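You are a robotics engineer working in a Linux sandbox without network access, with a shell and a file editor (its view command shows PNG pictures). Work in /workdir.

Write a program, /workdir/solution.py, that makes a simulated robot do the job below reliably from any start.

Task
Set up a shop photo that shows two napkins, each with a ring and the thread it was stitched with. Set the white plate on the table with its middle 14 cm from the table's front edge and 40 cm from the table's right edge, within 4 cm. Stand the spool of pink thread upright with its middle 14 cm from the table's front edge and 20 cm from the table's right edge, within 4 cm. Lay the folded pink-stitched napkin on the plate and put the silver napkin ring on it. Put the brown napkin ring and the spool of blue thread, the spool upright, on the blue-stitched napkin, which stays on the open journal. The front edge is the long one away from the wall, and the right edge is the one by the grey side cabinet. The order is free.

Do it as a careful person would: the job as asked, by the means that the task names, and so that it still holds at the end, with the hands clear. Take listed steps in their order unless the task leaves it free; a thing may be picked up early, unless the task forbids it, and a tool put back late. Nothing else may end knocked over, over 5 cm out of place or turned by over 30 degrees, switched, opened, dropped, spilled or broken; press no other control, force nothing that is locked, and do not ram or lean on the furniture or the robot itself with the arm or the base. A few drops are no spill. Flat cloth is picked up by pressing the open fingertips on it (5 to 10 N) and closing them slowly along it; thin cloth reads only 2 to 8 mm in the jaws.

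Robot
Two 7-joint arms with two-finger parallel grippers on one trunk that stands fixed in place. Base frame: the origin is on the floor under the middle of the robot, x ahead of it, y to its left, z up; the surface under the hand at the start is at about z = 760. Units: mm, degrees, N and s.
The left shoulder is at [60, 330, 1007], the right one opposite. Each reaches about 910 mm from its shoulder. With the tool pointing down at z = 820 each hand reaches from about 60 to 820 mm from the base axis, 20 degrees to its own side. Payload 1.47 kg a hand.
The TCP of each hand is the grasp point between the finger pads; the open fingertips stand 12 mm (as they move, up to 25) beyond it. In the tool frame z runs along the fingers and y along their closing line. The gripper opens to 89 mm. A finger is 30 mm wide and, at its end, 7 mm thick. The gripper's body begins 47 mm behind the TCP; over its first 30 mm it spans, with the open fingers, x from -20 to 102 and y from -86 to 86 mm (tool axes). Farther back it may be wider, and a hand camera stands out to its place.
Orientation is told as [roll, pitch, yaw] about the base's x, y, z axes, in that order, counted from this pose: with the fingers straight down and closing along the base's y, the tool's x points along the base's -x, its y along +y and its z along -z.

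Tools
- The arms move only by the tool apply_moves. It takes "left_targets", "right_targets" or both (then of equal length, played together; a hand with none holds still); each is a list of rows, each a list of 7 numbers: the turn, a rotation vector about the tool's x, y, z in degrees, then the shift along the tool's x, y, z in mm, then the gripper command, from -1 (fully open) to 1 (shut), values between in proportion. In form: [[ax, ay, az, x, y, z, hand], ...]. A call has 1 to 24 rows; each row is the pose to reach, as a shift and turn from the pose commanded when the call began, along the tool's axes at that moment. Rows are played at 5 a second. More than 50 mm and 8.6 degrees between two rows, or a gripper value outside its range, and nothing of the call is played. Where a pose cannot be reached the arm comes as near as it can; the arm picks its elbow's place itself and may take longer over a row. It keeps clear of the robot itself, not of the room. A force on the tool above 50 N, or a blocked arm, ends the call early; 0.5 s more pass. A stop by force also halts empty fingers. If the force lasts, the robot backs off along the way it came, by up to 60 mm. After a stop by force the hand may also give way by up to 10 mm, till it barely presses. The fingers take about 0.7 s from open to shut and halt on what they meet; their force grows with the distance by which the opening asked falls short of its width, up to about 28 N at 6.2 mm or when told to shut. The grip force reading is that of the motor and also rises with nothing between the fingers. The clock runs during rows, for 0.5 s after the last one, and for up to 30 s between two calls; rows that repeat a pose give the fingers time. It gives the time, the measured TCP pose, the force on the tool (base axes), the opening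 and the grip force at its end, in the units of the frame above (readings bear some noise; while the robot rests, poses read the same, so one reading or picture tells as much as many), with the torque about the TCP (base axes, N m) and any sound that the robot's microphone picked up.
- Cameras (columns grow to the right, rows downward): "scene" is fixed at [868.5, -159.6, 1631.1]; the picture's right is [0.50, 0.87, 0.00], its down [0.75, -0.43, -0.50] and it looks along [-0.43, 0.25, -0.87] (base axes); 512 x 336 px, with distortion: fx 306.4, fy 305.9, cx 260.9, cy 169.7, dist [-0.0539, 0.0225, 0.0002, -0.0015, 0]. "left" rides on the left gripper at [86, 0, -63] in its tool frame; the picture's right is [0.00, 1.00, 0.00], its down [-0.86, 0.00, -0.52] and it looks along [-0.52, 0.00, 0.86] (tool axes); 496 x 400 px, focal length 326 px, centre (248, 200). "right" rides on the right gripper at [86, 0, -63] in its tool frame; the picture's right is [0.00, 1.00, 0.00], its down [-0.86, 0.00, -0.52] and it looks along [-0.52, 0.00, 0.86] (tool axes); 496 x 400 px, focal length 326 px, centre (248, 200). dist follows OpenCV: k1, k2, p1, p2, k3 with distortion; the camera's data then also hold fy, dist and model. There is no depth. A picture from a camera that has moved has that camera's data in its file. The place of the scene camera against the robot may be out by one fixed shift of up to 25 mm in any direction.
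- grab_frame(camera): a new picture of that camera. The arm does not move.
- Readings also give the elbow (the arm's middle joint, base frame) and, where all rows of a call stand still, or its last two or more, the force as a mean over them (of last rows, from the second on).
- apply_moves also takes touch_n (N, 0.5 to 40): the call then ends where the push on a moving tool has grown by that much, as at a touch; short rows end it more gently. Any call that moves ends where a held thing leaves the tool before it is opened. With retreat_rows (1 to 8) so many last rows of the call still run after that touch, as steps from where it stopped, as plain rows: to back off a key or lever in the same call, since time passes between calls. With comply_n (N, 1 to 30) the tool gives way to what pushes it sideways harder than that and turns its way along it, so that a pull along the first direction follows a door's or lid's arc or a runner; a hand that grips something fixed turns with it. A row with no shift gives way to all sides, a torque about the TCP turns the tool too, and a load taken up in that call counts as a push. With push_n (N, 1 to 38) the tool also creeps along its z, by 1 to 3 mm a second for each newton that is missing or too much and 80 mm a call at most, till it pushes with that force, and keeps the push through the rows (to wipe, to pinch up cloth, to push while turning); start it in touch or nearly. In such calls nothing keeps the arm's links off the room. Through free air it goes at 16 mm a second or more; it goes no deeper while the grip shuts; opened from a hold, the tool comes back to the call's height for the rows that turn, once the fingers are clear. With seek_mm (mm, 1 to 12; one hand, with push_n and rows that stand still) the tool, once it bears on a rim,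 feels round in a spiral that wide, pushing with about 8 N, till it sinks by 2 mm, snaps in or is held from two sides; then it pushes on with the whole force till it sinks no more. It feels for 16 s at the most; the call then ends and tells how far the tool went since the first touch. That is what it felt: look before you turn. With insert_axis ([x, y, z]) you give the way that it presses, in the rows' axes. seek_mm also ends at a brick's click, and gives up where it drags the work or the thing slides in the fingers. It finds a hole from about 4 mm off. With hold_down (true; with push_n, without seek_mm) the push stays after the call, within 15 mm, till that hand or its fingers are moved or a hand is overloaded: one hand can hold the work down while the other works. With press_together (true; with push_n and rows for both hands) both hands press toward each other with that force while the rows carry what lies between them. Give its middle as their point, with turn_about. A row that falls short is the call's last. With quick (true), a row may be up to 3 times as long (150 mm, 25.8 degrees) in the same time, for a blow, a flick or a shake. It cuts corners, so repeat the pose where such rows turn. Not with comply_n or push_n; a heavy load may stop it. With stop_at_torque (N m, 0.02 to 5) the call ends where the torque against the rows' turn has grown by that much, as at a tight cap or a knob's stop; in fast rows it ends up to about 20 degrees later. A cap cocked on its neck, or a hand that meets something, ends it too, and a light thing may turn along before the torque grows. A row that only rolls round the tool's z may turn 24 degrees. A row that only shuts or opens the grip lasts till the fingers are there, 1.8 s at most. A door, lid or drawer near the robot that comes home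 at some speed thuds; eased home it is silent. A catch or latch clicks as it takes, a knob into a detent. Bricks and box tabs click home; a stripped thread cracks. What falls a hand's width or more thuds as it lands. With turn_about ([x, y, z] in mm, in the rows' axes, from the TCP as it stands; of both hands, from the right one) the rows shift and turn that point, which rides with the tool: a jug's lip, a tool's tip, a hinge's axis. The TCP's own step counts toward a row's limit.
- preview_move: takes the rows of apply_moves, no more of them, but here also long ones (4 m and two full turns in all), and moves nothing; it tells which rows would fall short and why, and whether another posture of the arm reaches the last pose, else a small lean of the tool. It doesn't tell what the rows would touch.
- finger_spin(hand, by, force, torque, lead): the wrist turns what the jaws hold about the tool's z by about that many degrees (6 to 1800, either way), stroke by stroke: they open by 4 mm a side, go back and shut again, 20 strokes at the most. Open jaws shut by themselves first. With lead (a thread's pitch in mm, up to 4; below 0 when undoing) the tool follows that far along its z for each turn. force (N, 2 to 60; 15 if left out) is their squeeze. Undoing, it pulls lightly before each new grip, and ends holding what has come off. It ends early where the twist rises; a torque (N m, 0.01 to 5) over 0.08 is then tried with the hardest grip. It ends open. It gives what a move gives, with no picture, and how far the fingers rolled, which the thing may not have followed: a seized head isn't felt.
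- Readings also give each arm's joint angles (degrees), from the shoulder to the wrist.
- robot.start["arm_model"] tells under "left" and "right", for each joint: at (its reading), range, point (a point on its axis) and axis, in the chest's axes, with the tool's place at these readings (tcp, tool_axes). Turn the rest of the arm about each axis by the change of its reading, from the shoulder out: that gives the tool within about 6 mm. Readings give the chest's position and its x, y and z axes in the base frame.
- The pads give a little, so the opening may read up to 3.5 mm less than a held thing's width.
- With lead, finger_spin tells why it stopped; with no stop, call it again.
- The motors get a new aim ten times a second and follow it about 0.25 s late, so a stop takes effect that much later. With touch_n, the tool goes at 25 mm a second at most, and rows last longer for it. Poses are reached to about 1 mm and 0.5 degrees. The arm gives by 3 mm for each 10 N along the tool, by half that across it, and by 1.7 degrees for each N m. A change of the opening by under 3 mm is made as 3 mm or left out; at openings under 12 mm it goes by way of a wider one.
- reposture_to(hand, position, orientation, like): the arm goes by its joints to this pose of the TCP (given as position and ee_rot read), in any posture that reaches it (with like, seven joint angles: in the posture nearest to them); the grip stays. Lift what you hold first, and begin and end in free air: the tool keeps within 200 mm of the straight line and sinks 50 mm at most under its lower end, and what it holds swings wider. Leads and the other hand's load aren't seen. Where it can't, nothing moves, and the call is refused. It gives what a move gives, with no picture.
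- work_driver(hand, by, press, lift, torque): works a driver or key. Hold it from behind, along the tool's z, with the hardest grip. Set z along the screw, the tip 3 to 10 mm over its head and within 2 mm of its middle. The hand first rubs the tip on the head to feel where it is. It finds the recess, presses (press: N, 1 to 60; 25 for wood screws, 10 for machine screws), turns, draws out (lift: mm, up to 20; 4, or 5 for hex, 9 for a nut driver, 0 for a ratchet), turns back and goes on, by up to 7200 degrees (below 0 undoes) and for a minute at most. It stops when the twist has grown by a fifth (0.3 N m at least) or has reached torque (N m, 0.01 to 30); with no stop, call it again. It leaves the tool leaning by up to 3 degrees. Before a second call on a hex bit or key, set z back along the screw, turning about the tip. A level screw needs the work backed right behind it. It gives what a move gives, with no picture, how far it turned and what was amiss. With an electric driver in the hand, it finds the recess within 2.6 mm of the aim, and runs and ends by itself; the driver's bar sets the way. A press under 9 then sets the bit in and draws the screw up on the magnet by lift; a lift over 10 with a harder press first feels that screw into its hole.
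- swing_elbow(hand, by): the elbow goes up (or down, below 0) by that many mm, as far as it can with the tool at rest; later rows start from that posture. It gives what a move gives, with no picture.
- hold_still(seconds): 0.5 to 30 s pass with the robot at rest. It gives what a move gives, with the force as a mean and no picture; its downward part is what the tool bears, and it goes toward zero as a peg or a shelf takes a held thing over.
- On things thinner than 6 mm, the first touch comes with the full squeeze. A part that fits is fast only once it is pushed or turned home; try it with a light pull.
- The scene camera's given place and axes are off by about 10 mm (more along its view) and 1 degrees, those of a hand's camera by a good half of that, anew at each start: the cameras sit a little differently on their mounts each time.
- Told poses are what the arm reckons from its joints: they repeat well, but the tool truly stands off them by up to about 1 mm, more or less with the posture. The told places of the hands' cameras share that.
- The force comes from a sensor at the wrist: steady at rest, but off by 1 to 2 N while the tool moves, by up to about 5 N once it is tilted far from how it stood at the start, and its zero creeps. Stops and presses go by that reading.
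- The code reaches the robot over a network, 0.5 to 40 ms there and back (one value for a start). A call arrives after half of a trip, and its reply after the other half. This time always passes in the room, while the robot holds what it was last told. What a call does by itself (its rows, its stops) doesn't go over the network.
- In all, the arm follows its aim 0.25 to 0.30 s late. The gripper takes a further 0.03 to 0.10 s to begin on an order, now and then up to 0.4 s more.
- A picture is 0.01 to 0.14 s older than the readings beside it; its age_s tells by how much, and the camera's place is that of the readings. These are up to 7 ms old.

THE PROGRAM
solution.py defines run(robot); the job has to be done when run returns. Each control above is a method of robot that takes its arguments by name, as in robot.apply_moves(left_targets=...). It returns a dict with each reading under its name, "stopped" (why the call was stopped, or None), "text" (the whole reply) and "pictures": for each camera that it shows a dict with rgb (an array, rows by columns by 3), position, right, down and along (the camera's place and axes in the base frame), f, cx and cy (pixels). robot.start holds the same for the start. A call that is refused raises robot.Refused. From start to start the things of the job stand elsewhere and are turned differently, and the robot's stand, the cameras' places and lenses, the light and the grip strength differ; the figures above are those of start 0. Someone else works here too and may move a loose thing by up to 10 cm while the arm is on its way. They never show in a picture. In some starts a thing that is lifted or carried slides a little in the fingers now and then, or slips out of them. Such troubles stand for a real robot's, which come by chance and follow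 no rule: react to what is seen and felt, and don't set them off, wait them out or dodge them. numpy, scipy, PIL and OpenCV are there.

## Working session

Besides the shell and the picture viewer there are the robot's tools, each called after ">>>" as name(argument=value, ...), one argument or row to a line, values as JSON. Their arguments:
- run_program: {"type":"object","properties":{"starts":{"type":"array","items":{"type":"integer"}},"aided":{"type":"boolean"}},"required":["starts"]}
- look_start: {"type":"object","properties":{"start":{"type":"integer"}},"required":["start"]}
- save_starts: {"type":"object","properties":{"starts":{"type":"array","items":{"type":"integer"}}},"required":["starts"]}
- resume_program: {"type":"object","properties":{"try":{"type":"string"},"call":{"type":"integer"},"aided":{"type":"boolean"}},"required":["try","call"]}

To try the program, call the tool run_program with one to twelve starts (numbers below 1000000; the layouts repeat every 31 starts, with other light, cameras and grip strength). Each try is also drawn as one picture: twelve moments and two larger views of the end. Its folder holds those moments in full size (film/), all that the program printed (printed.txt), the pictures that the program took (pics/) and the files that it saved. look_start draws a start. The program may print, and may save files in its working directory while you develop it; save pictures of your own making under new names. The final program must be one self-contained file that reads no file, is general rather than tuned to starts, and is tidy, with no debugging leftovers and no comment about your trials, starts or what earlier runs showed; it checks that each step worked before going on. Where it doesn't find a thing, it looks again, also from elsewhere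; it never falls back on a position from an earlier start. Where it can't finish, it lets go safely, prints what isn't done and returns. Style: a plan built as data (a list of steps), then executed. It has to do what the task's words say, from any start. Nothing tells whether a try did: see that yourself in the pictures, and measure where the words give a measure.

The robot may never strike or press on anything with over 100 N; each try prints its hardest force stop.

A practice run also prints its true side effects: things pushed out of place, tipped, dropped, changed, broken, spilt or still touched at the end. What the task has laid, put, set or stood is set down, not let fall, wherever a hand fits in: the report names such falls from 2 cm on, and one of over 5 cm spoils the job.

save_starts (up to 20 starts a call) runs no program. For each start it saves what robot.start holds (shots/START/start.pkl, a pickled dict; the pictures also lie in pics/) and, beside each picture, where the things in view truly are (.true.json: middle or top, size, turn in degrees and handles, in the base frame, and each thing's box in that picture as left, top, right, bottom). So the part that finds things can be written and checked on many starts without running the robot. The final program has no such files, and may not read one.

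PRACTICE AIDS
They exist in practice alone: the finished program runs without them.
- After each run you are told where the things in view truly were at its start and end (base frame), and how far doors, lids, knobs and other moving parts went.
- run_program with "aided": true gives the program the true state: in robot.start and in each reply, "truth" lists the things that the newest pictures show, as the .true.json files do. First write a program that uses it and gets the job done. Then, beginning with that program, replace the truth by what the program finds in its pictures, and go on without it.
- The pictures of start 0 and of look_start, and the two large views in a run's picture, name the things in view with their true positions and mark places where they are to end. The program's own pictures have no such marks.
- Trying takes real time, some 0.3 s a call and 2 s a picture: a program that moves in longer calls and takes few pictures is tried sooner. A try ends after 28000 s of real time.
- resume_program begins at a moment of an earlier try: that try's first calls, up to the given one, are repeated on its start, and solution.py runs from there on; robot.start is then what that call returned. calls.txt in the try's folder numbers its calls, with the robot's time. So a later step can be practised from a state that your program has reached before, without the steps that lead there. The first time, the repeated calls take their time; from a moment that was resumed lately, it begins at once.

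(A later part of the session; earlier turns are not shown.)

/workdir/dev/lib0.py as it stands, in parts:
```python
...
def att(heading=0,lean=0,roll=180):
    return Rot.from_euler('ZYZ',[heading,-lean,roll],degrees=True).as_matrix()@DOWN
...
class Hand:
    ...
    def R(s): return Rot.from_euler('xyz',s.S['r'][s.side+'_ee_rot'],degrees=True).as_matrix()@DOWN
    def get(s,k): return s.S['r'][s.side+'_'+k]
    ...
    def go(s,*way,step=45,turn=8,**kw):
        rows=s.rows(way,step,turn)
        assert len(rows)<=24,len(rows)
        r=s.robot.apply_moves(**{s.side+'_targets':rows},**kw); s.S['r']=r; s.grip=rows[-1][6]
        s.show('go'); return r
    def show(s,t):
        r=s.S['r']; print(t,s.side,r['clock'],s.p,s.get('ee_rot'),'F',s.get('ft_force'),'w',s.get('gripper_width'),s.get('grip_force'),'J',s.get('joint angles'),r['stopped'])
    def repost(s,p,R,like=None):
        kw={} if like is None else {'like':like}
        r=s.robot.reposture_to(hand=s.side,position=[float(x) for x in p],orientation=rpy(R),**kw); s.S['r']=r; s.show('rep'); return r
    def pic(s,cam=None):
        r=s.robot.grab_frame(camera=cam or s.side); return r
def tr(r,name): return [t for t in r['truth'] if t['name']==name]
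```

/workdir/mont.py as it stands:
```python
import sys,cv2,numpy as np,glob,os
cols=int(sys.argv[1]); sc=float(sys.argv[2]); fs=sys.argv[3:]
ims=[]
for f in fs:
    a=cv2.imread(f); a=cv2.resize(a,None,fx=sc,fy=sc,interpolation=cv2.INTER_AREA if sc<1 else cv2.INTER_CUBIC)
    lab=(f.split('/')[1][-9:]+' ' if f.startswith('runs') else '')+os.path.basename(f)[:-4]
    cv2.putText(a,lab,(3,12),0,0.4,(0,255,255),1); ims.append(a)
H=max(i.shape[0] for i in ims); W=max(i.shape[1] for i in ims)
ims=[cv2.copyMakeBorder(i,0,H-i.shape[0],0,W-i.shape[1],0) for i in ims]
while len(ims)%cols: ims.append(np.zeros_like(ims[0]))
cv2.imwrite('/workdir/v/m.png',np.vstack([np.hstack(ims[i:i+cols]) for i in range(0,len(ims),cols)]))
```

```bash
cd /workdir; d=$(ls -d runs/* | tail -1); cat $d/printed.txt | sed 's/ J \[[^]]*\]//' | cut -c1-400; python3 mont.py 4 0.8 $(ls $d/pics/*.png | tail -n +4)
```

```text
rep right 4.6 [ 400.3 -249.8 1000.3] [-0.2, 31.1, -170.0] F [0.6, -0.6, 0.4] w 88.8 0.1 None
rep left 9.6 [345.3 289.8 899.7] [0.1, 0.0, 179.9] F [0.0, -0.1, -0.1] w 88.8 0.1 None
go left 11.4 [344.3 290.6 795.3] [0.1, 0.0, 179.9] F [-0.3, 0.0, 0.0] w 88.8 0.0 None
go left 14.0 [344.9 290.6 772.1] [0.0, 0.0, 179.9] F [0.1, 0.0, 0.8] w 88.8 0.0 stopped in row 10 (left hand): the force on the tool changed by as much as was asked; the commanded pose now lies on the row's line, as far along as the tool got
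go left 14.7 [345.4 289.3 794.8] [0.0, 0.0, -179.6] F [0.1, -0.1, -0.1] w 88.8 0.0 None
go left 16.1 [344.6 290.6 794.8] [0.0, 0.0, 179.9] F [0.0, 0.0, 0.0] w 78.0 0.1 None
go left 18.3 [345.2 290.1 776.1] [0.0, 0.0, 179.9] F [-0.1, 0.0, 0.6] w 78.0 0.0 stopped in row 8 (left hand): the force on the tool changed by as much as was asked; the commanded pose now lies on the row's line, as far along as the tool got
go left 19.1 [345.1 289.7 795.5] [0.0, 0.1, 179.9] F [0.0, 0.1, -0.3] w 78.0 0.0 None
go left 20.5 [345.2 289.8 794.2] [0.0, 0.0, 179.9] F [-0.2, 0.0, 0.1] w 66.8 0.1 None
go left 22.4 [344.7 289.7 779.2] [0.0, 0.0, -179.6] F [0.0, 0.3, 0.4] w 66.8 0.1 stopped in row 7 (left hand): the force on the tool changed by as much as was asked; the commanded pose now lies on the row's line, as far along as the tool got
go left 23.2 [345.1 290.9 795.4] [0.0, 0.0, 179.9] F [0.1, 0.0, -0.4] w 66.8 0.1 None
go left 24.6 [345.1 289.7 794.9] [0.0, 0.0, 179.9] F [0.0, 0.1, -0.1] w 43.9 0.0 None
go left 26.3 [345.6 289.3 783.4] [0.0, 0.0, 179.9] F [0.0, 0.1, 0.9] w 43.9 0.1 stopped in row 6 (left hand): the force on the tool changed by as much as was asked; the commanded pose now lies on the row's line, as far along as the tool got
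go left 27.1 [343.8 290.1 794.6] [0.0, 0.0, 179.9] F [0.1, -0.2, 0.0] w 43.9 0.1 None
go left 28.4 [345.4 290.3 795.7] [0.0, 0.0, 179.9] F [-0.2, 0.0, -0.1] w 22.1 0.1 None
go left 30.1 [345.4 290.3 785. ] [0.0, -0.1, -179.7] F [-0.2, 0.0, 0.1] w 22.1 0.2 stopped in row 6 (left hand): the force on the tool changed by as much as was asked; the commanded pose now lies on the row's line, as far along as the tool got
go left 30.9 [344.8 290.  794.7] [0.0, -0.1, 179.9] F [0.0, 0.2, -0.1] w 22.1 0.1 None
go left 32.3 [344.8 290.  794.6] [0.0, -0.1, 179.9] F [-0.1, 0.0, -0.2] w 1.9 0.1 None
go left 34.0 [345.4 290.1 784.6] [0.0, -0.1, 179.9] F [-0.3, 0.0, 0.5] w 1.9 0.0 stopped in row 6 (left hand): the force on the tool changed by as much as was asked; the commanded pose now lies on the row's line, as far along as the tool got
go left 34.8 [344.7 289.3 795. ] [-0.2, 0.1, -179.9] F [-0.3, 0.1, 0.0] w 1.9 0.0 None
go left 37.8 [345.3 459.9 949.4] [0.1, 0.0, -179.9] F [0.0, -0.1, 0.1] w 88.8 0.0 None
go right 40.5 [331.7 -10.2 900.1] [-0.1, -0.2, -93.6] F [0.3, -0.4, 0.4] w 72.8 0.0 None
go right 41.7 [331.3 -10.4 783.9] [0.1, -0.2, -93.5] F [-0.3, 0.0, -0.3] w 70.0 0.1 None
go right 42.5 [332.1 -11.1 783.7] [-0.2, 0.6, -93.5] F [0.2, 0.1, -0.2] w 70.0 0.1 None
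go right 46.1 [339.5 104.9 783.9] [0.1, -0.2, -93.6] F [-0.4, -1.3, 0.5] w 70.0 0.3 None
[{'name': 'white plate', 'centre': [345.0, 209.0, 768.0], 'size': [193.0, 193.0, 17.0], 'yaw': -72.0, 'tilt': 0, 'foot_top_z': [760.0, 777.0]}]
go right 49.0 [344.4  50.  900.1] [-0.1, 50.0, -90.1] F [-0.1, 0.6, 0.0] w 70.0 0.1 None
go left 51.1 [344.8 461.3 790. ] [0.0, 0.2, -179.9] F [-0.1, -0.1, 0.0] w 88.8 0.0 None
go left 51.9 [344.3 460.6 790.3] [0.0, 0.1, -179.9] F [-0.1, 0.1, -0.4] w 88.8 0.0 None
[{'name': 'white plate', 'centre': [345.0, 209.0, 768.0], 'size': [193.0, 193.0, 17.0], 'yaw': -72.0, 'tilt': 0, 'foot_top_z': [760.0, 777.0]}]
go left 54.0 [346.  459.9 774.8] [-0.1, -0.1, 179.8] F [-0.5, 0.1, 1.0] w 88.8 0.3 stopped in row 7 (left hand): the force on the tool changed by as much as was asked; the commanded pose now lies on the row's line, as far along as the tool got
go left 55.6 [345.9 459.9 774.2] [-0.1, 0.0, 179.8] F [-1.6, -0.1, 7.3] w 89.2 1.4 None
go left 64.8 [345.8 460.1 786.9] [-0.3, -0.3, 179.9] F [-0.6, 0.3, 5.6] w 3.6 28.1 None
go left 66.2 [345.4 460.2 814.2] [0.0, 0.2, 179.9] F [-0.1, -0.1, 0.0] w 3.6 28.1 None
[{'name': 'pink stitched napkin', 'centre': [345.0, 461.0, 793.0], 'corners': [[427.0, 456.0, 813.0], [261.0, 478.0, 792.0], [261.0, 478.0, 792.0], [407.0, 441.0, 810.0]], 'top_z': 824.0, 'own_corners': [[261.0, 478.0, 792.0], [270.0, 481.0, 798.0], [274.0, 485.0, 800.0], [279.0, 483.0, 803.0]], 'lies_open': 0.11}]
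go left 68.2 [345.4 460.1 865.5] [0.1, -0.4, 179.8] F [-0.1, -0.1, 0.0] w 3.6 28.0 None
[{'name': 'pink stitched napkin', 'centre': [345.0, 462.0, 844.0], 'corners': [[427.0, 457.0, 864.0], [262.0, 479.0, 841.0], [266.0, 472.0, 839.0], [414.0, 446.0, 864.0]], 'top_z': 875.0, 'own_corners': [[262.0, 479.0, 841.0], [270.0, 481.0, 847.0], [275.0, 485.0, 850.0], [279.0, 483.0, 854.0]], 'lies_open': 0.11}]
go left 71.8 [346.  199.9 864.4] [0.2, 0.1, -180.0] F [0.2, 0.2, 0.3] w 3.6 27.8 None
go left 75.6 [345.1 199.8 794.2] [-0.3, 0.3, 180.0] F [0.0, -0.1, 1.5] w 3.6 27.1 stopped in row 15 (left hand): the force on the tool changed by as much as was asked; the commanded pose now lies on the row's line, as far along as the tool got
go left 79.2 [344.9 199.9 794. ] [-0.2, 0.2, 180.0] F [-0.3, -0.2, -0.1] w 88.8 0.1 None
go left 80.6 [344.6 200.7 894.3] [0.1, 19.9, -180.0] F [0.2, -0.9, 0.1] w 88.8 0.1 None
[{'name': 'pink stitched napkin', 'centre': [344.0, 200.0, 775.0], 'corners': [[432.0, 204.0, 774.0], [328.0, 262.0, 767.0], [261.0, 193.0, 774.0], [345.0, 129.0, 774.0]], 'top_z': 797.0, 'own_corners': [[261.0, 193.0, 774.0], [266.0, 206.0, 773.0], [269.0, 208.0, 774.0], [274.0, 219.0, 775.0]], 'lies_open': 0.21}]
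```

View /workdir/v/m.png

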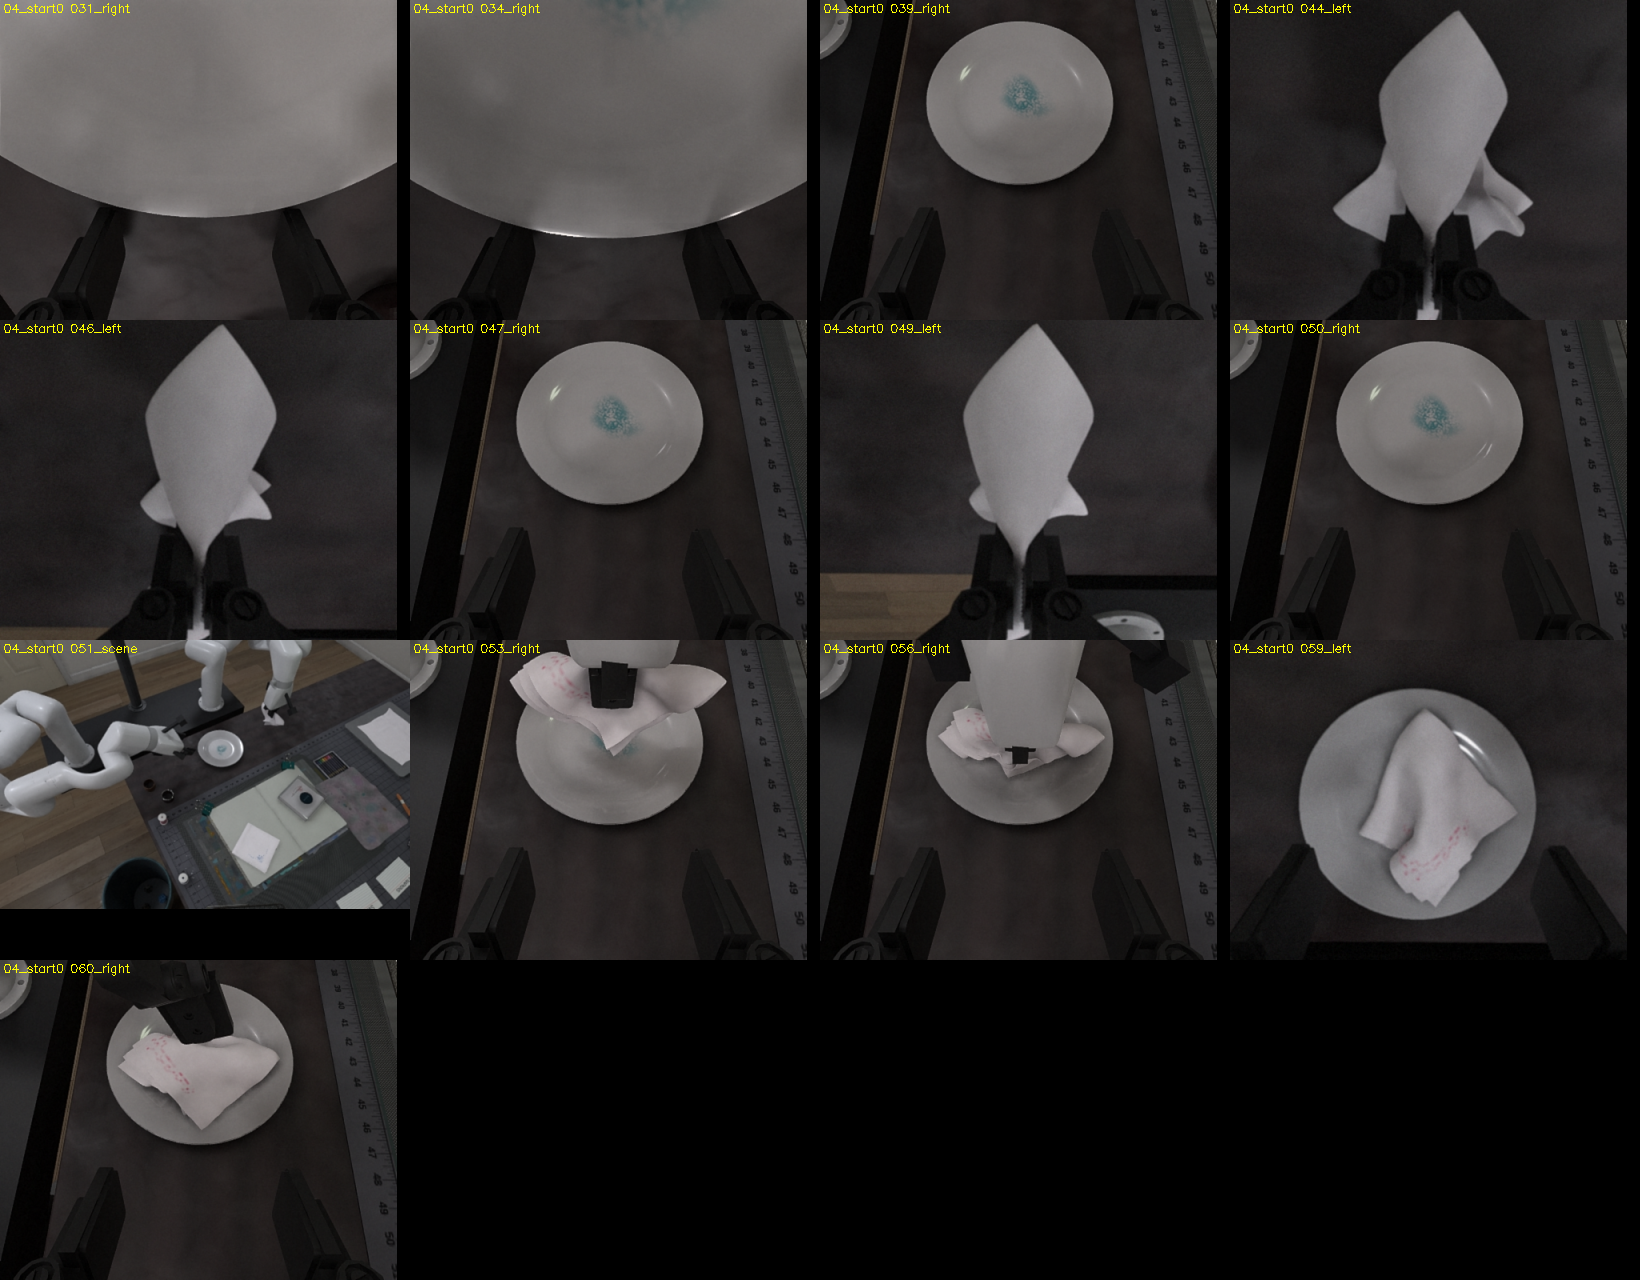

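```bash
cd /workdir; tail -9 runs/004_start0/calls.txt; sed -i "s/,'J',s.get('joint angles'),r\['stopped'\])/,(r['stopped'] or '')[:60])/" dev/lib0.py; cat > dev/e3.py <<'E'
def run(robot):
    S={'r':robot.start}; L=Hand(robot,'left',S); R=Hand(robot,'right',S); L.grip=1
    L.go(([345,200,785],att(0,0)),step=5,touch_n=3)
    L.go((None,None,None,4),push_n=5)
    L.go((None,None,-1,20),(None,None,-1,2),push_n=5)
    L.go((L.p+[0,0,100],att(0,20)))
    r=L.pic(); print(tr(r,'pink stitched napkin')); R.pic()
E
cat dev/lib0.py dev/e3.py > solution.py
```

```text
42 68.4 s grab_frame
43 71.8 s apply_moves
44 71.8 s grab_frame
45 75.6 s apply_moves
46 75.6 s grab_frame
47 79.2 s apply_moves
48 80.6 s apply_moves
49 80.6 s grab_frame
50 80.6 s grab_frame
```

>>> resume_program(
  try="004_start0",
  call=43,
  aided=true,
)

```text
start 0: the program ran to its end; ended at 85 s after 6 calls; force stops 0; side effects: none; picture: runs/005_start0/film.png
truly, at the start (base frame, mm): white plate middle [339.0, 104.0, 768.0], turned -72.0 degrees; table front strip top [345.0, 580.0, 760.0], turned -90.0 degrees; thread spool middle [521.0, -137.0, 783.0], turned 76.0 degrees; thread spool middle [734.0, -164.0, 783.0], turned -92.0 degrees; blue stitched napkin middle [766.0, 93.0, 785.0], its own corners [[850.0, 68.0, 783.0], [848.0, 74.0, 785.0], [844.0, 71.0, 786.0], [845.0, 69.0, 786.0]], 27% lying open; napkin ring middle [365.0, -124.0, 774.0], turned 97.0 degrees; pink stitched napkin middle [345.0, 460.0, 762.0], its own corners [[258.0, 460.0, 761.0], [261.0, 455.0, 762.0], [263.0, 458.0, 763.0], [262.0, 461.0, 763.0]], 27% lying open; napkin ring middle [443.0, -83.0, 774.0], turned -32.0 degrees; right clip lever middle [564.0, 20.0, 788.0], turned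 to -1.3 degrees (shut -29.0, open 20.0); left clip lever middle [562.0, 398.0, 788.0], turned to -1.4 degrees (shut -29.0, open 20.0); binder clip middle [552.0, 11.0, 780.0], turned -52.0 degrees; binder clip middle [549.0, 406.0, 780.0], turned -123.0 degrees; napkin box lid middle [700.0, 343.0, 808.0], turned to -0.0 degrees (shut 0.0, open 150.0); clear napkin box middle [704.0, 344.0, 795.0], turned -76.0 degrees; red stitched napkin middle [704.0, 345.0, 786.0], its own corners [[630.0, 389.0, 786.0], [630.0, 386.0, 786.0], [634.0, 387.0, 788.0], [634.0, 390.0, 788.0]], 27% lying open; journal cover middle [720.0, 325.0, 776.0], turned to -0.0 degrees (shut 180.0, open 0.0)
truly, at the end (base frame, mm): white plate middle [345.0, 209.0, 768.0], turned -72.0 degrees; table front strip top [345.0, 580.0, 760.0], turned -90.0 degrees; thread spool middle [521.0, -137.0, 783.0], turned 76.0 degrees; thread spool middle [734.0, -164.0, 783.0], turned -92.0 degrees; blue stitched napkin middle [766.0, 93.0, 785.0], its own corners [[850.0, 68.0, 783.0], [848.0, 74.0, 785.0], [844.0, 71.0, 786.0], [845.0, 69.0, 786.0]], 27% lying open; napkin ring middle [365.0, -124.0, 774.0], turned 97.0 degrees; pink stitched napkin middle [344.0, 195.0, 771.0], its own corners [[261.0, 186.0, 775.0], [261.0, 187.0, 776.0], [265.0, 189.0, 776.0], [265.0, 194.0, 776.0]], 25% lying open; napkin ring middle [443.0, -83.0, 774.0], turned -32.0 degrees; right clip lever middle [564.0, 20.0, 788.0], turned to -1.3 degrees (shut -29.0, open 20.0); binder clip middle [552.0, 11.0, 780.0], turned -52.0 degrees; left clip lever middle [562.0, 398.0, 788.0], turned to -1.4 degrees (shut -29.0, open 20.0); binder clip middle [549.0, 406.0, 780.0], turned -123.0 degrees; napkin box lid middle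 [700.0, 343.0, 808.0], turned to -0.0 degrees (shut 0.0, open 150.0); red stitched napkin middle [704.0, 345.0, 786.0], its own corners [[630.0, 389.0, 786.0], [630.0, 386.0, 786.0], [634.0, 387.0, 788.0], [634.0, 390.0, 788.0]], 27% lying open; art journal middle [719.0, 116.0, 775.0], turned -90.0 degrees; clear napkin box middle [704.0, 344.0, 795.0], turned -76.0 degrees
truly, parts that move: right clip lever turns from -29 (shut) to 20 (open) degrees: -1.3 at the start, -1.3 to -1.3 on the way, -1.3 at the end; left clip lever turns from -29 (shut) to 20 (open) degrees: -1.4 at the start, -1.4 to -1.4 on the way, -1.4 at the end; napkin box lid turns from 0 (shut) to 150 (open) degrees: -0 at the start, -0 to -0 on the way, -0 at the end; journal cover turns from 180 (shut) to 0 (open) degrees: -0 at the start, -0 to -0 on the way, -0 at the end
go left 75.6 [345.2 200.  794.2] [-0.2, 0.3, -180.0] F [0.4, -0.2, 1.6] w 3.6 27.7 stopped in row 16 (left hand): the force on the tool changed
go left 77.0 [345.3 200.  793.4] [-0.2, 0.3, -180.0] F [-0.4, -0.3, 4.0] w 3.6 27.3 
go left 83.8 [345.2 200.4 780.7] [-0.1, 0.4, -179.9] F [0.5, 0.0, 3.9] w 89.2 0.5 
go left 85.1 [345.6 200.7 879.2] [-0.2, 19.8, -180.0] F [0.3, -0.8, -0.2] w 88.8 0.1 
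[{'name': 'pink stitched napkin', 'centre': [344.0, 195.0, 771.0], 'corners': [[431.0, 194.0, 775.0], [343.0, 276.0, 768.0], [261.0, 186.0, 775.0], [346.0, 116.0, 779.0]], 'top_z': 783.0, 'own_corners': [[261.0, 186.0, 775.0], [261.0, 187.0, 776.0], [265.0, 189.0, 776.0], [265.0, 194.0, 776.0]], 'lies_open': 0.25}]
```

```bash
cd /workdir; d=$(ls -d runs/* | tail -1); python3 mont.py 2 1 $(ls $d/pics/*.png | tail -n 2)
```

```text
(no output)
```

View /workdir/v/m.png

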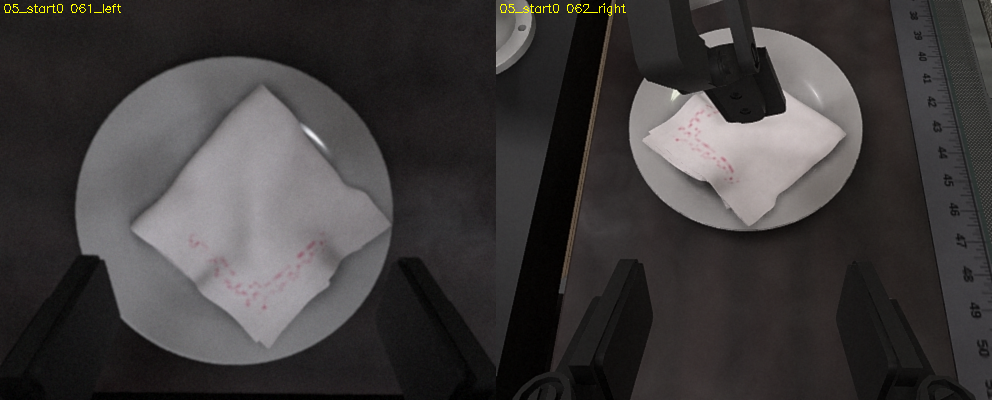

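```bash
cd /workdir; cat > dev/e4.py <<'E'
def run(robot):
    S={'r':robot.start}; L=Hand(robot,'left',S); R=Hand(robot,'right',S)
    def J(h): print('     J',h.get('joint angles'),h.get('elbow'))
    def rad(h,p,lean):
        sh=np.array([60,330 if h is L else -330]); d=np.array(p[:2])-sh
        return (p,att(np.degrees(np.arctan2(d[1],d[0])),lean))
    like=[-60,50,140,120,-50,80,40]
    R.repost([480,-330,1050],att(0,31),like=like); J(R)
    L.repost([480,330,1050],att(0,31),like=like); J(L)
    L.go(rad(L,[420,560,1000],20)); J(L)
    for p,l in [([874,-206,900],31),([874,-160,830],31),([816,43,860],38),([766,143,860],38),([445,250,850],0),([445,250,850],15),([300,-100,900],0),([231,-140,790],0),([231,-140,1000],10),([464,67,850],0)]:
        R.go(rad(R,p,l)); J(R)
        if p[1]==-206: print([t for t in R.pic()['truth'] if 'basket' in t['name'] or 'board' in t['name']])
    Q=R.R
    R.go(([464,67,795],Q,-0.5),(None,None,None,3))
    R.go(([464,67,775],Q),step=3,touch_n=2)
    R.go((None,None,None,4),push_n=7)
    R.go((R.p+[-19,83,0],),step=6,push_n=7)
    R.go((R.p+[0,0,100],))
    print(tr(R.pic(),'white plate'))
    R.go(rad(R,[420,-500,1000],20)); J(R)
    for p,l in [([600,200,950],31),([866,10,840],38),([555,-155,860],38),([312,-141,860],38),([666,-186,880],38),([734,-164,880],38),([445,410,850],0),([345,410,850],0),([345,410,1000],31)]:
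        L.go(rad(L,p,l)); J(L)
        if p[0]==312: L.pic('scene')
E
cat dev/lib0.py dev/e4.py > solution.py
```

```text
(no output)
```

>>> run_program(
  starts=[1],
  aided=true,
)

```text
start 1: the program ran to its end; ended at 67 s after 31 calls; force stops 0; side effects: none; picture: runs/006_start1/film.png
truly, at the start (base frame, mm): white plate middle [464.0, 67.0, 768.0], turned 109.0 degrees; table front strip top [445.0, 530.0, 760.0], turned -90.0 degrees; thread spool middle [687.0, -219.0, 783.0], turned 167.0 degrees; thread spool middle [874.0, -206.0, 783.0], turned -115.0 degrees; blue stitched napkin middle [866.0, 43.0, 785.0], its own corners [[950.0, 18.0, 783.0], [948.0, 24.0, 785.0], [944.0, 21.0, 786.0], [945.0, 19.0, 786.0]], 27% lying open; napkin ring middle [555.0, -155.0, 774.0], turned -68.0 degrees; pink stitched napkin middle [445.0, 410.0, 762.0], its own corners [[358.0, 410.0, 761.0], [361.0, 405.0, 762.0], [363.0, 408.0, 763.0], [362.0, 411.0, 763.0]], 27% lying open; napkin ring middle [341.0, -194.0, 774.0], turned -96.0 degrees; left clip lever middle [662.0, 348.0, 788.0], turned to -1.4 degrees (shut -29.0, open 20.0); binder clip middle [649.0, 356.0, 780.0], turned -123.0 degrees; right clip lever middle [664.0, -30.0, 788.0], turned to -1.3 degrees (shut -29.0, open 20.0); binder clip middle [652.0, -39.0, 780.0], turned -52.0 degrees; napkin box lid middle [800.0, 293.0, 808.0], turned to -0.0 degrees (shut 0.0, open 150.0)
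truly, at the end (base frame, mm): white plate middle [446.0, 144.0, 768.0], turned 110.0 degrees; table front strip top [445.0, 530.0, 760.0], turned -90.0 degrees; thread spool middle [687.0, -219.0, 783.0], turned 167.0 degrees; thread spool middle [874.0, -206.0, 783.0], turned -115.0 degrees; blue stitched napkin middle [866.0, 43.0, 785.0], its own corners [[950.0, 18.0, 783.0], [948.0, 24.0, 785.0], [944.0, 21.0, 786.0], [945.0, 19.0, 786.0]], 27% lying open; napkin ring middle [555.0, -155.0, 774.0], turned -68.0 degrees; pink stitched napkin middle [445.0, 410.0, 762.0], its own corners [[358.0, 410.0, 761.0], [361.0, 405.0, 762.0], [363.0, 408.0, 763.0], [362.0, 411.0, 763.0]], 27% lying open; napkin ring middle [341.0, -194.0, 774.0], turned -96.0 degrees; left clip lever middle [662.0, 348.0, 788.0], turned to -1.4 degrees (shut -29.0, open 20.0); binder clip middle [649.0, 356.0, 780.0], turned -123.0 degrees
truly, parts that move: left clip lever turns from -29 (shut) to 20 (open) degrees: -1.4 at the start, -1.4 to -1.4 on the way, -1.4 at the end; right clip lever turns from -29 (shut) to 20 (open) degrees: -1.3 at the start, -1.3 to -1.3 on the way, -1.3 at the end; napkin box lid turns from 0 (shut) to 150 (open) degrees: -0 at the start, -0 to -0 on the way, -0 at the end; journal cover turns from 180 (shut) to 0 (open) degrees: -0 at the start, -0 to -0 on the way, -0 at the end; basket handle turns from 0 (shut) to 180 (open) degrees: -0 at the start, -0 to -0 on the way, -0 at the end
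0.1 
     J [-59.2, 84.4, 142.2, 151.0, -48.2, 101.2, 52.9] [235.0, -561.0, 1077.0]
go right 33.8 [463.6  68.5 849.9] [-0.1, -0.3, -135.3] F [0.4, 0.2, 0.0] w 88.7 0.1 
     J [-12.5, 74.1, 89.9, 96.8, -74.0, 88.2, 39.2] [346.2, -339.9, 1087.1]
go right 35.4 [464.   66.7 794.5] [-0.1, -0.1, -135.3] F [0.0, 0.3, 0.0] w 66.3 0.1 
go right 37.1 [464.3  67.6 784.9] [0.0, -0.1, -135.3] F [0.1, -0.4, 0.5] w 66.3 0.3 stopped in row 6 (right hand): the force on the tool changed
go right 38.5 [464.3  67.6 784.7] [-0.1, 0.0, -135.3] F [-1.0, -1.5, 6.8] w 66.6 1.1 
go right 42.1 [445.9 150.2 784.5] [0.1, -0.1, -135.4] F [-1.5, -4.4, 7.7] w 67.7 3.3 
go right 43.3 [445.6 149.8 881.4] [-0.1, -0.1, -135.3] F [0.0, 0.1, -0.1] w 66.3 0.1 
[{'name': 'white plate', 'centre': [446.0, 144.0, 768.0], 'size': [193.0, 193.0, 17.0], 'yaw': 110.0, 'tilt': 0, 'foot_top_z': [760.0, 777.0]}]
go right 47.8 [ 420.1 -499.1  999.8] [-0.1, 19.8, 154.5] F [0.0, 0.3, 0.1] w 66.3 0.0 
     J [-111.0, 87.9, 127.7, 138.3, -76.0, 101.5, 54.7] [-6.1, -617.0, 1049.9]
go left 50.5 [600.2 199.4 949.8] [0.0, 31.1, 166.6] F [-0.2, -0.1, 0.1] w 88.7 0.2 
     J [-65.4, 73.3, 103.2, 124.3, -92.8, 70.5, 51.6] [222.1, 561.2, 1103.1]
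go left 53.3 [857.5  14.9 842.3] [0.0, 37.6, 158.5] F [-0.1, 0.1, 0.0] w 88.7 0.0 
     J [10.7, 91.4, 90.9, 21.4, -99.4, 52.1, 13.4] [338.0, 223.9, 1000.1]
go left 55.7 [ 555.1 -153.8  860.2] [-0.3, 38.3, 135.7] F [-0.2, 0.3, -0.2] w 88.7 0.0 
     J [-14.9, 79.7, 84.6, 100.8, -110.2, 55.8, 51.5] [353.2, 354.0, 1055.1]
go left 57.5 [ 312.1 -139.7  861.1] [0.3, 38.0, 118.1] F [-0.4, 0.4, 0.0] w 88.7 0.0 
     J [-23.5, 75.1, 90.1, 135.8, -112.9, 57.2, 62.3] [341.1, 395.0, 1083.0]
go left 59.7 [ 666.  -186.6  879.1] [0.0, 37.8, 139.3] F [-0.4, 0.2, -0.1] w 88.7 0.1 
     J [1.4, 83.7, 85.8, 68.3, -103.3, 56.1, 35.2] [350.0, 271.2, 1035.1]
go left 60.8 [ 734.1 -164.5  880.4] [-0.2, 37.8, 143.5] F [-0.4, -0.1, 0.0] w 88.7 0.0 
     J [9.1, 85.3, 85.3, 48.8, -99.3, 54.9, 26.4] [339.9, 231.9, 1027.0]
go left 64.4 [441.4 408.6 846.1] [0.3, 0.2, -168.1] F [-0.1, -0.1, 0.4] w 88.7 0.1 
     J [-98.5, 76.9, 101.0, 136.9, -73.1, 87.4, 51.3] [69.1, 617.9, 1083.1]
go left 65.7 [345.4 409.7 850.4] [0.2, -0.1, -164.1] F [-0.1, 0.2, 0.3] w 88.7 0.1 
     J [-118.0, 81.2, 108.9, 153.8, -69.1, 90.0, 53.2] [-30.9, 607.0, 1069.2]
go left 67.1 [ 344.4  409.9 1000.5] [-0.2, 31.0, -164.6] F [0.2, 0.0, -0.1] w 88.7 0.1 
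     J [-129.0, 94.5, 142.0, 162.6, -65.4, 89.4, 51.3] [-100.9, 580.0, 1025.0]
```

```bash
cd /workdir; d=$(ls -d runs/* | tail -1); cat $d/printed.txt | head -40 | cut -c1-700
```

```text
rep right 6.0 [ 479.9 -330.  1049.9] [-0.1, 31.1, 179.8] F [0.1, 0.4, -0.2] w 88.7 0.0 
     J [-96.7, 75.9, 130.0, 139.2, -74.0, 83.2, 51.2] [68.1, -609.1, 1111.1]
rep left 11.2 [ 479.7  330.3 1050.3] [0.2, 31.0, 179.8] F [0.3, 0.3, -0.1] w 88.7 0.2 
     J [-97.0, 75.7, 130.0, 139.1, -73.5, 82.9, 50.6] [66.0, 607.9, 1112.0]
go left 13.3 [ 418.5  560.  1000. ] [0.0, 19.9, -147.0] F [0.4, 0.6, 0.3] w 88.7 0.0 
     J [-119.1, 80.9, 123.5, 134.2, -75.5, 94.5, 52.4] [-39.8, 599.9, 1082.0]
go right 16.7 [ 874.1 -207.3  899. ] [0.3, 30.9, -171.2] F [0.4, 0.5, 0.1] w 88.7 0.0 
     J [-14.6, 82.1, 86.3, 42.2, -92.8, 64.3, 21.1] [354.9, -353.1, 1044.0]
[{'name': 'basket handle', 'centre': [987.0, -216.0, 835.0], 'handles': [[986.0, -219.0, 835.0]], 'moves': 'turns', 'axis': [-0.89, 0.45, 0.01], 'pivot': [1040.0, -112.0, 835.0], 'now': -0.0, 'shut_open': [0.0, 180.0]}, {'name': 'wire basket', 'centre': [1040.0, -112.0, 802.0], 'size': [210.0, 98.0, 70.0], 'yaw': -117.0, 'tilt': 1, 'foot_top_z': [767.0, 838.0]}, {'name': 'stained plastic board', 'centre': [827.0, 29.0, 767.0], 'size': [289.0, 325.0, 1.0], 'yaw': -90.0, 'tilt': 0, 'foot_top_z': [767.0, 768.0]}]
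go right 17.8 [ 873.5 -160.1  830.1] [-0.2, 31.0, -168.4] F [0.0, 0.9, 0.4] w 88.7 0.1 
     J [-8.7, 87.8, 82.6, 37.9, -93.0, 57.7, 20.4] [358.1, -323.1, 1012.1]
go right 19.4 [816.5  41.  860.6] [-0.1, 38.0, -153.8] F [0.8, 0.3, 0.6] w 88.7 0.1 
     J [1.5, 86.3, 82.2, 44.7, -96.9, 51.8, 25.0] [350.9, -270.9, 1018.9]
go right 21.4 [765.2 145.  859.4] [0.2, 37.8, -145.8] F [0.8, 0.8, 0.7] w 88.7 0.0 
     J [13.6, 87.8, 84.4, 37.4, -97.2, 52.5, 21.2] [332.9, -210.0, 1013.0]
go right 24.4 [445.1 251.2 849.9] [0.1, 0.2, -123.7] F [-0.1, 0.3, -0.1] w 88.7 0.1 
     J [29.8, 78.7, 84.5, 48.5, -78.0, 93.3, 21.8] [284.0, -142.1, 1060.0]
go right 26.2 [444.2 250.6 850. ] [-0.2, 14.9, -123.7] F [0.8, 0.5, 0.1] w 88.7 0.0 
     J [12.0, 79.8, 87.9, 77.5, -87.6, 77.6, 33.9] [331.0, -219.1, 1057.2]
go right 28.6 [ 300.5 -100.3  899.2] [0.0, 0.3, -136.0] F [0.5, 0.0, 0.1] w 88.7 0.1 
     J [-50.7, 79.7, 114.1, 143.8, -64.6, 95.2, 52.4] [276.9, -519.8, 1080.0]
go right 30.0 [ 231.1 -139.9  790.2] [0.1, -0.4, -131.9] F [0.1, 0.1, -0.2] w 88.7 0.0 
     J [-62.2, 85.1, 98.2, 163.7, -80.5, 87.9, 53.5] [241.9, -564.0, 1040.0]
go right 31.6 [ 230.3 -141.4 1000.4] [0.1, 10.2, -132.3] F [0.5, -0.3, 0.1] w 88.7 0.1 
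     J [-59.2, 84.4, 142.2, 151.0, -48.2, 101.2, 52.9] [235.0, -561.0, 1077.0]
go right 33.8 [463.6  68.5 849.9] [-0.1, -0.3, -135.3] F [0.4, 0.2, 0.0] w 88.7 0.1 
     J [-12.5, 74.1, 89.9, 96.8, -74.0, 88.2, 39.2] [346.2, -339.9, 1087.1]
go right 35.4 [464.   66.7 794.5] [-0.1, -0.1, -135.3] F [0.0, 0.3, 0.0] w 66.3 0.1 
go right 37.1 [464.3  67.6 784.9] [0.0, -0.1, -135.3] F [0.1, -0.4, 0.5] w 66.3 0.3 stopped in row 6 (right hand): the force on the tool changed
go right 38.5 [464.3  67.6 784.7] [-0.1, 0.0, -135.3] F [-1.0, -1.5, 6.8] w 66.6 1.1 
go right 42.1 [445.9 150.2 784.5] [0.1, -0.1, -135.4] F [-1.5, -4.4, 7.7] w 67.7 3.3 
go right 43.3 [445.6 149.8 881.4] [-0.1, -0.1, -135.3] F [0.0, 0.1, -0.1] w 66.3 0.1 
[{'name': 'white plate', 'centre': [446.0, 144.0, 768.0], 'size': [193.0, 193.0, 17.0], 'yaw': 110.0, 'tilt': 0, 'foot_top_z': [760.0, 777.0]}]
go right 47.8 [ 420.1 -499.1  999.8] [-0.1, 19.8, 154.5] F [0.0, 0.3, 0.1] w 66.3 0.0 
     J [-111.0, 87.9, 127.7, 138.3, -76.0, 101.5, 54.7] [-6.1, -617.0, 1049.9]
go left 50.5 [600.2 199.4 949.8] [0.0, 31.1, 166.6] F [-0.2, -0.1, 0.1] w 88.7 0.2 
     J [-65.4, 73.3, 103.2, 124.3, -92.8, 70.5, 51.6] [222.1, 561.2, 1103.1]
go left 53.3 [857.5  14.9 842.3] [0.0, 37.6, 158.5] F [-0.1, 0.1, 0.0] w 88.7 0.0 
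     J [10.7, 91.4, 90.9, 21.4, -99.4, 52.1, 13.4] [338.0, 223.9, 1000.1]
go left 55.7 [ 555.1 -153.8  860.2] [-0.3, 38.3, 135.7] F [-0.2, 0.3, -0.2] w 88.7 0.0 
```

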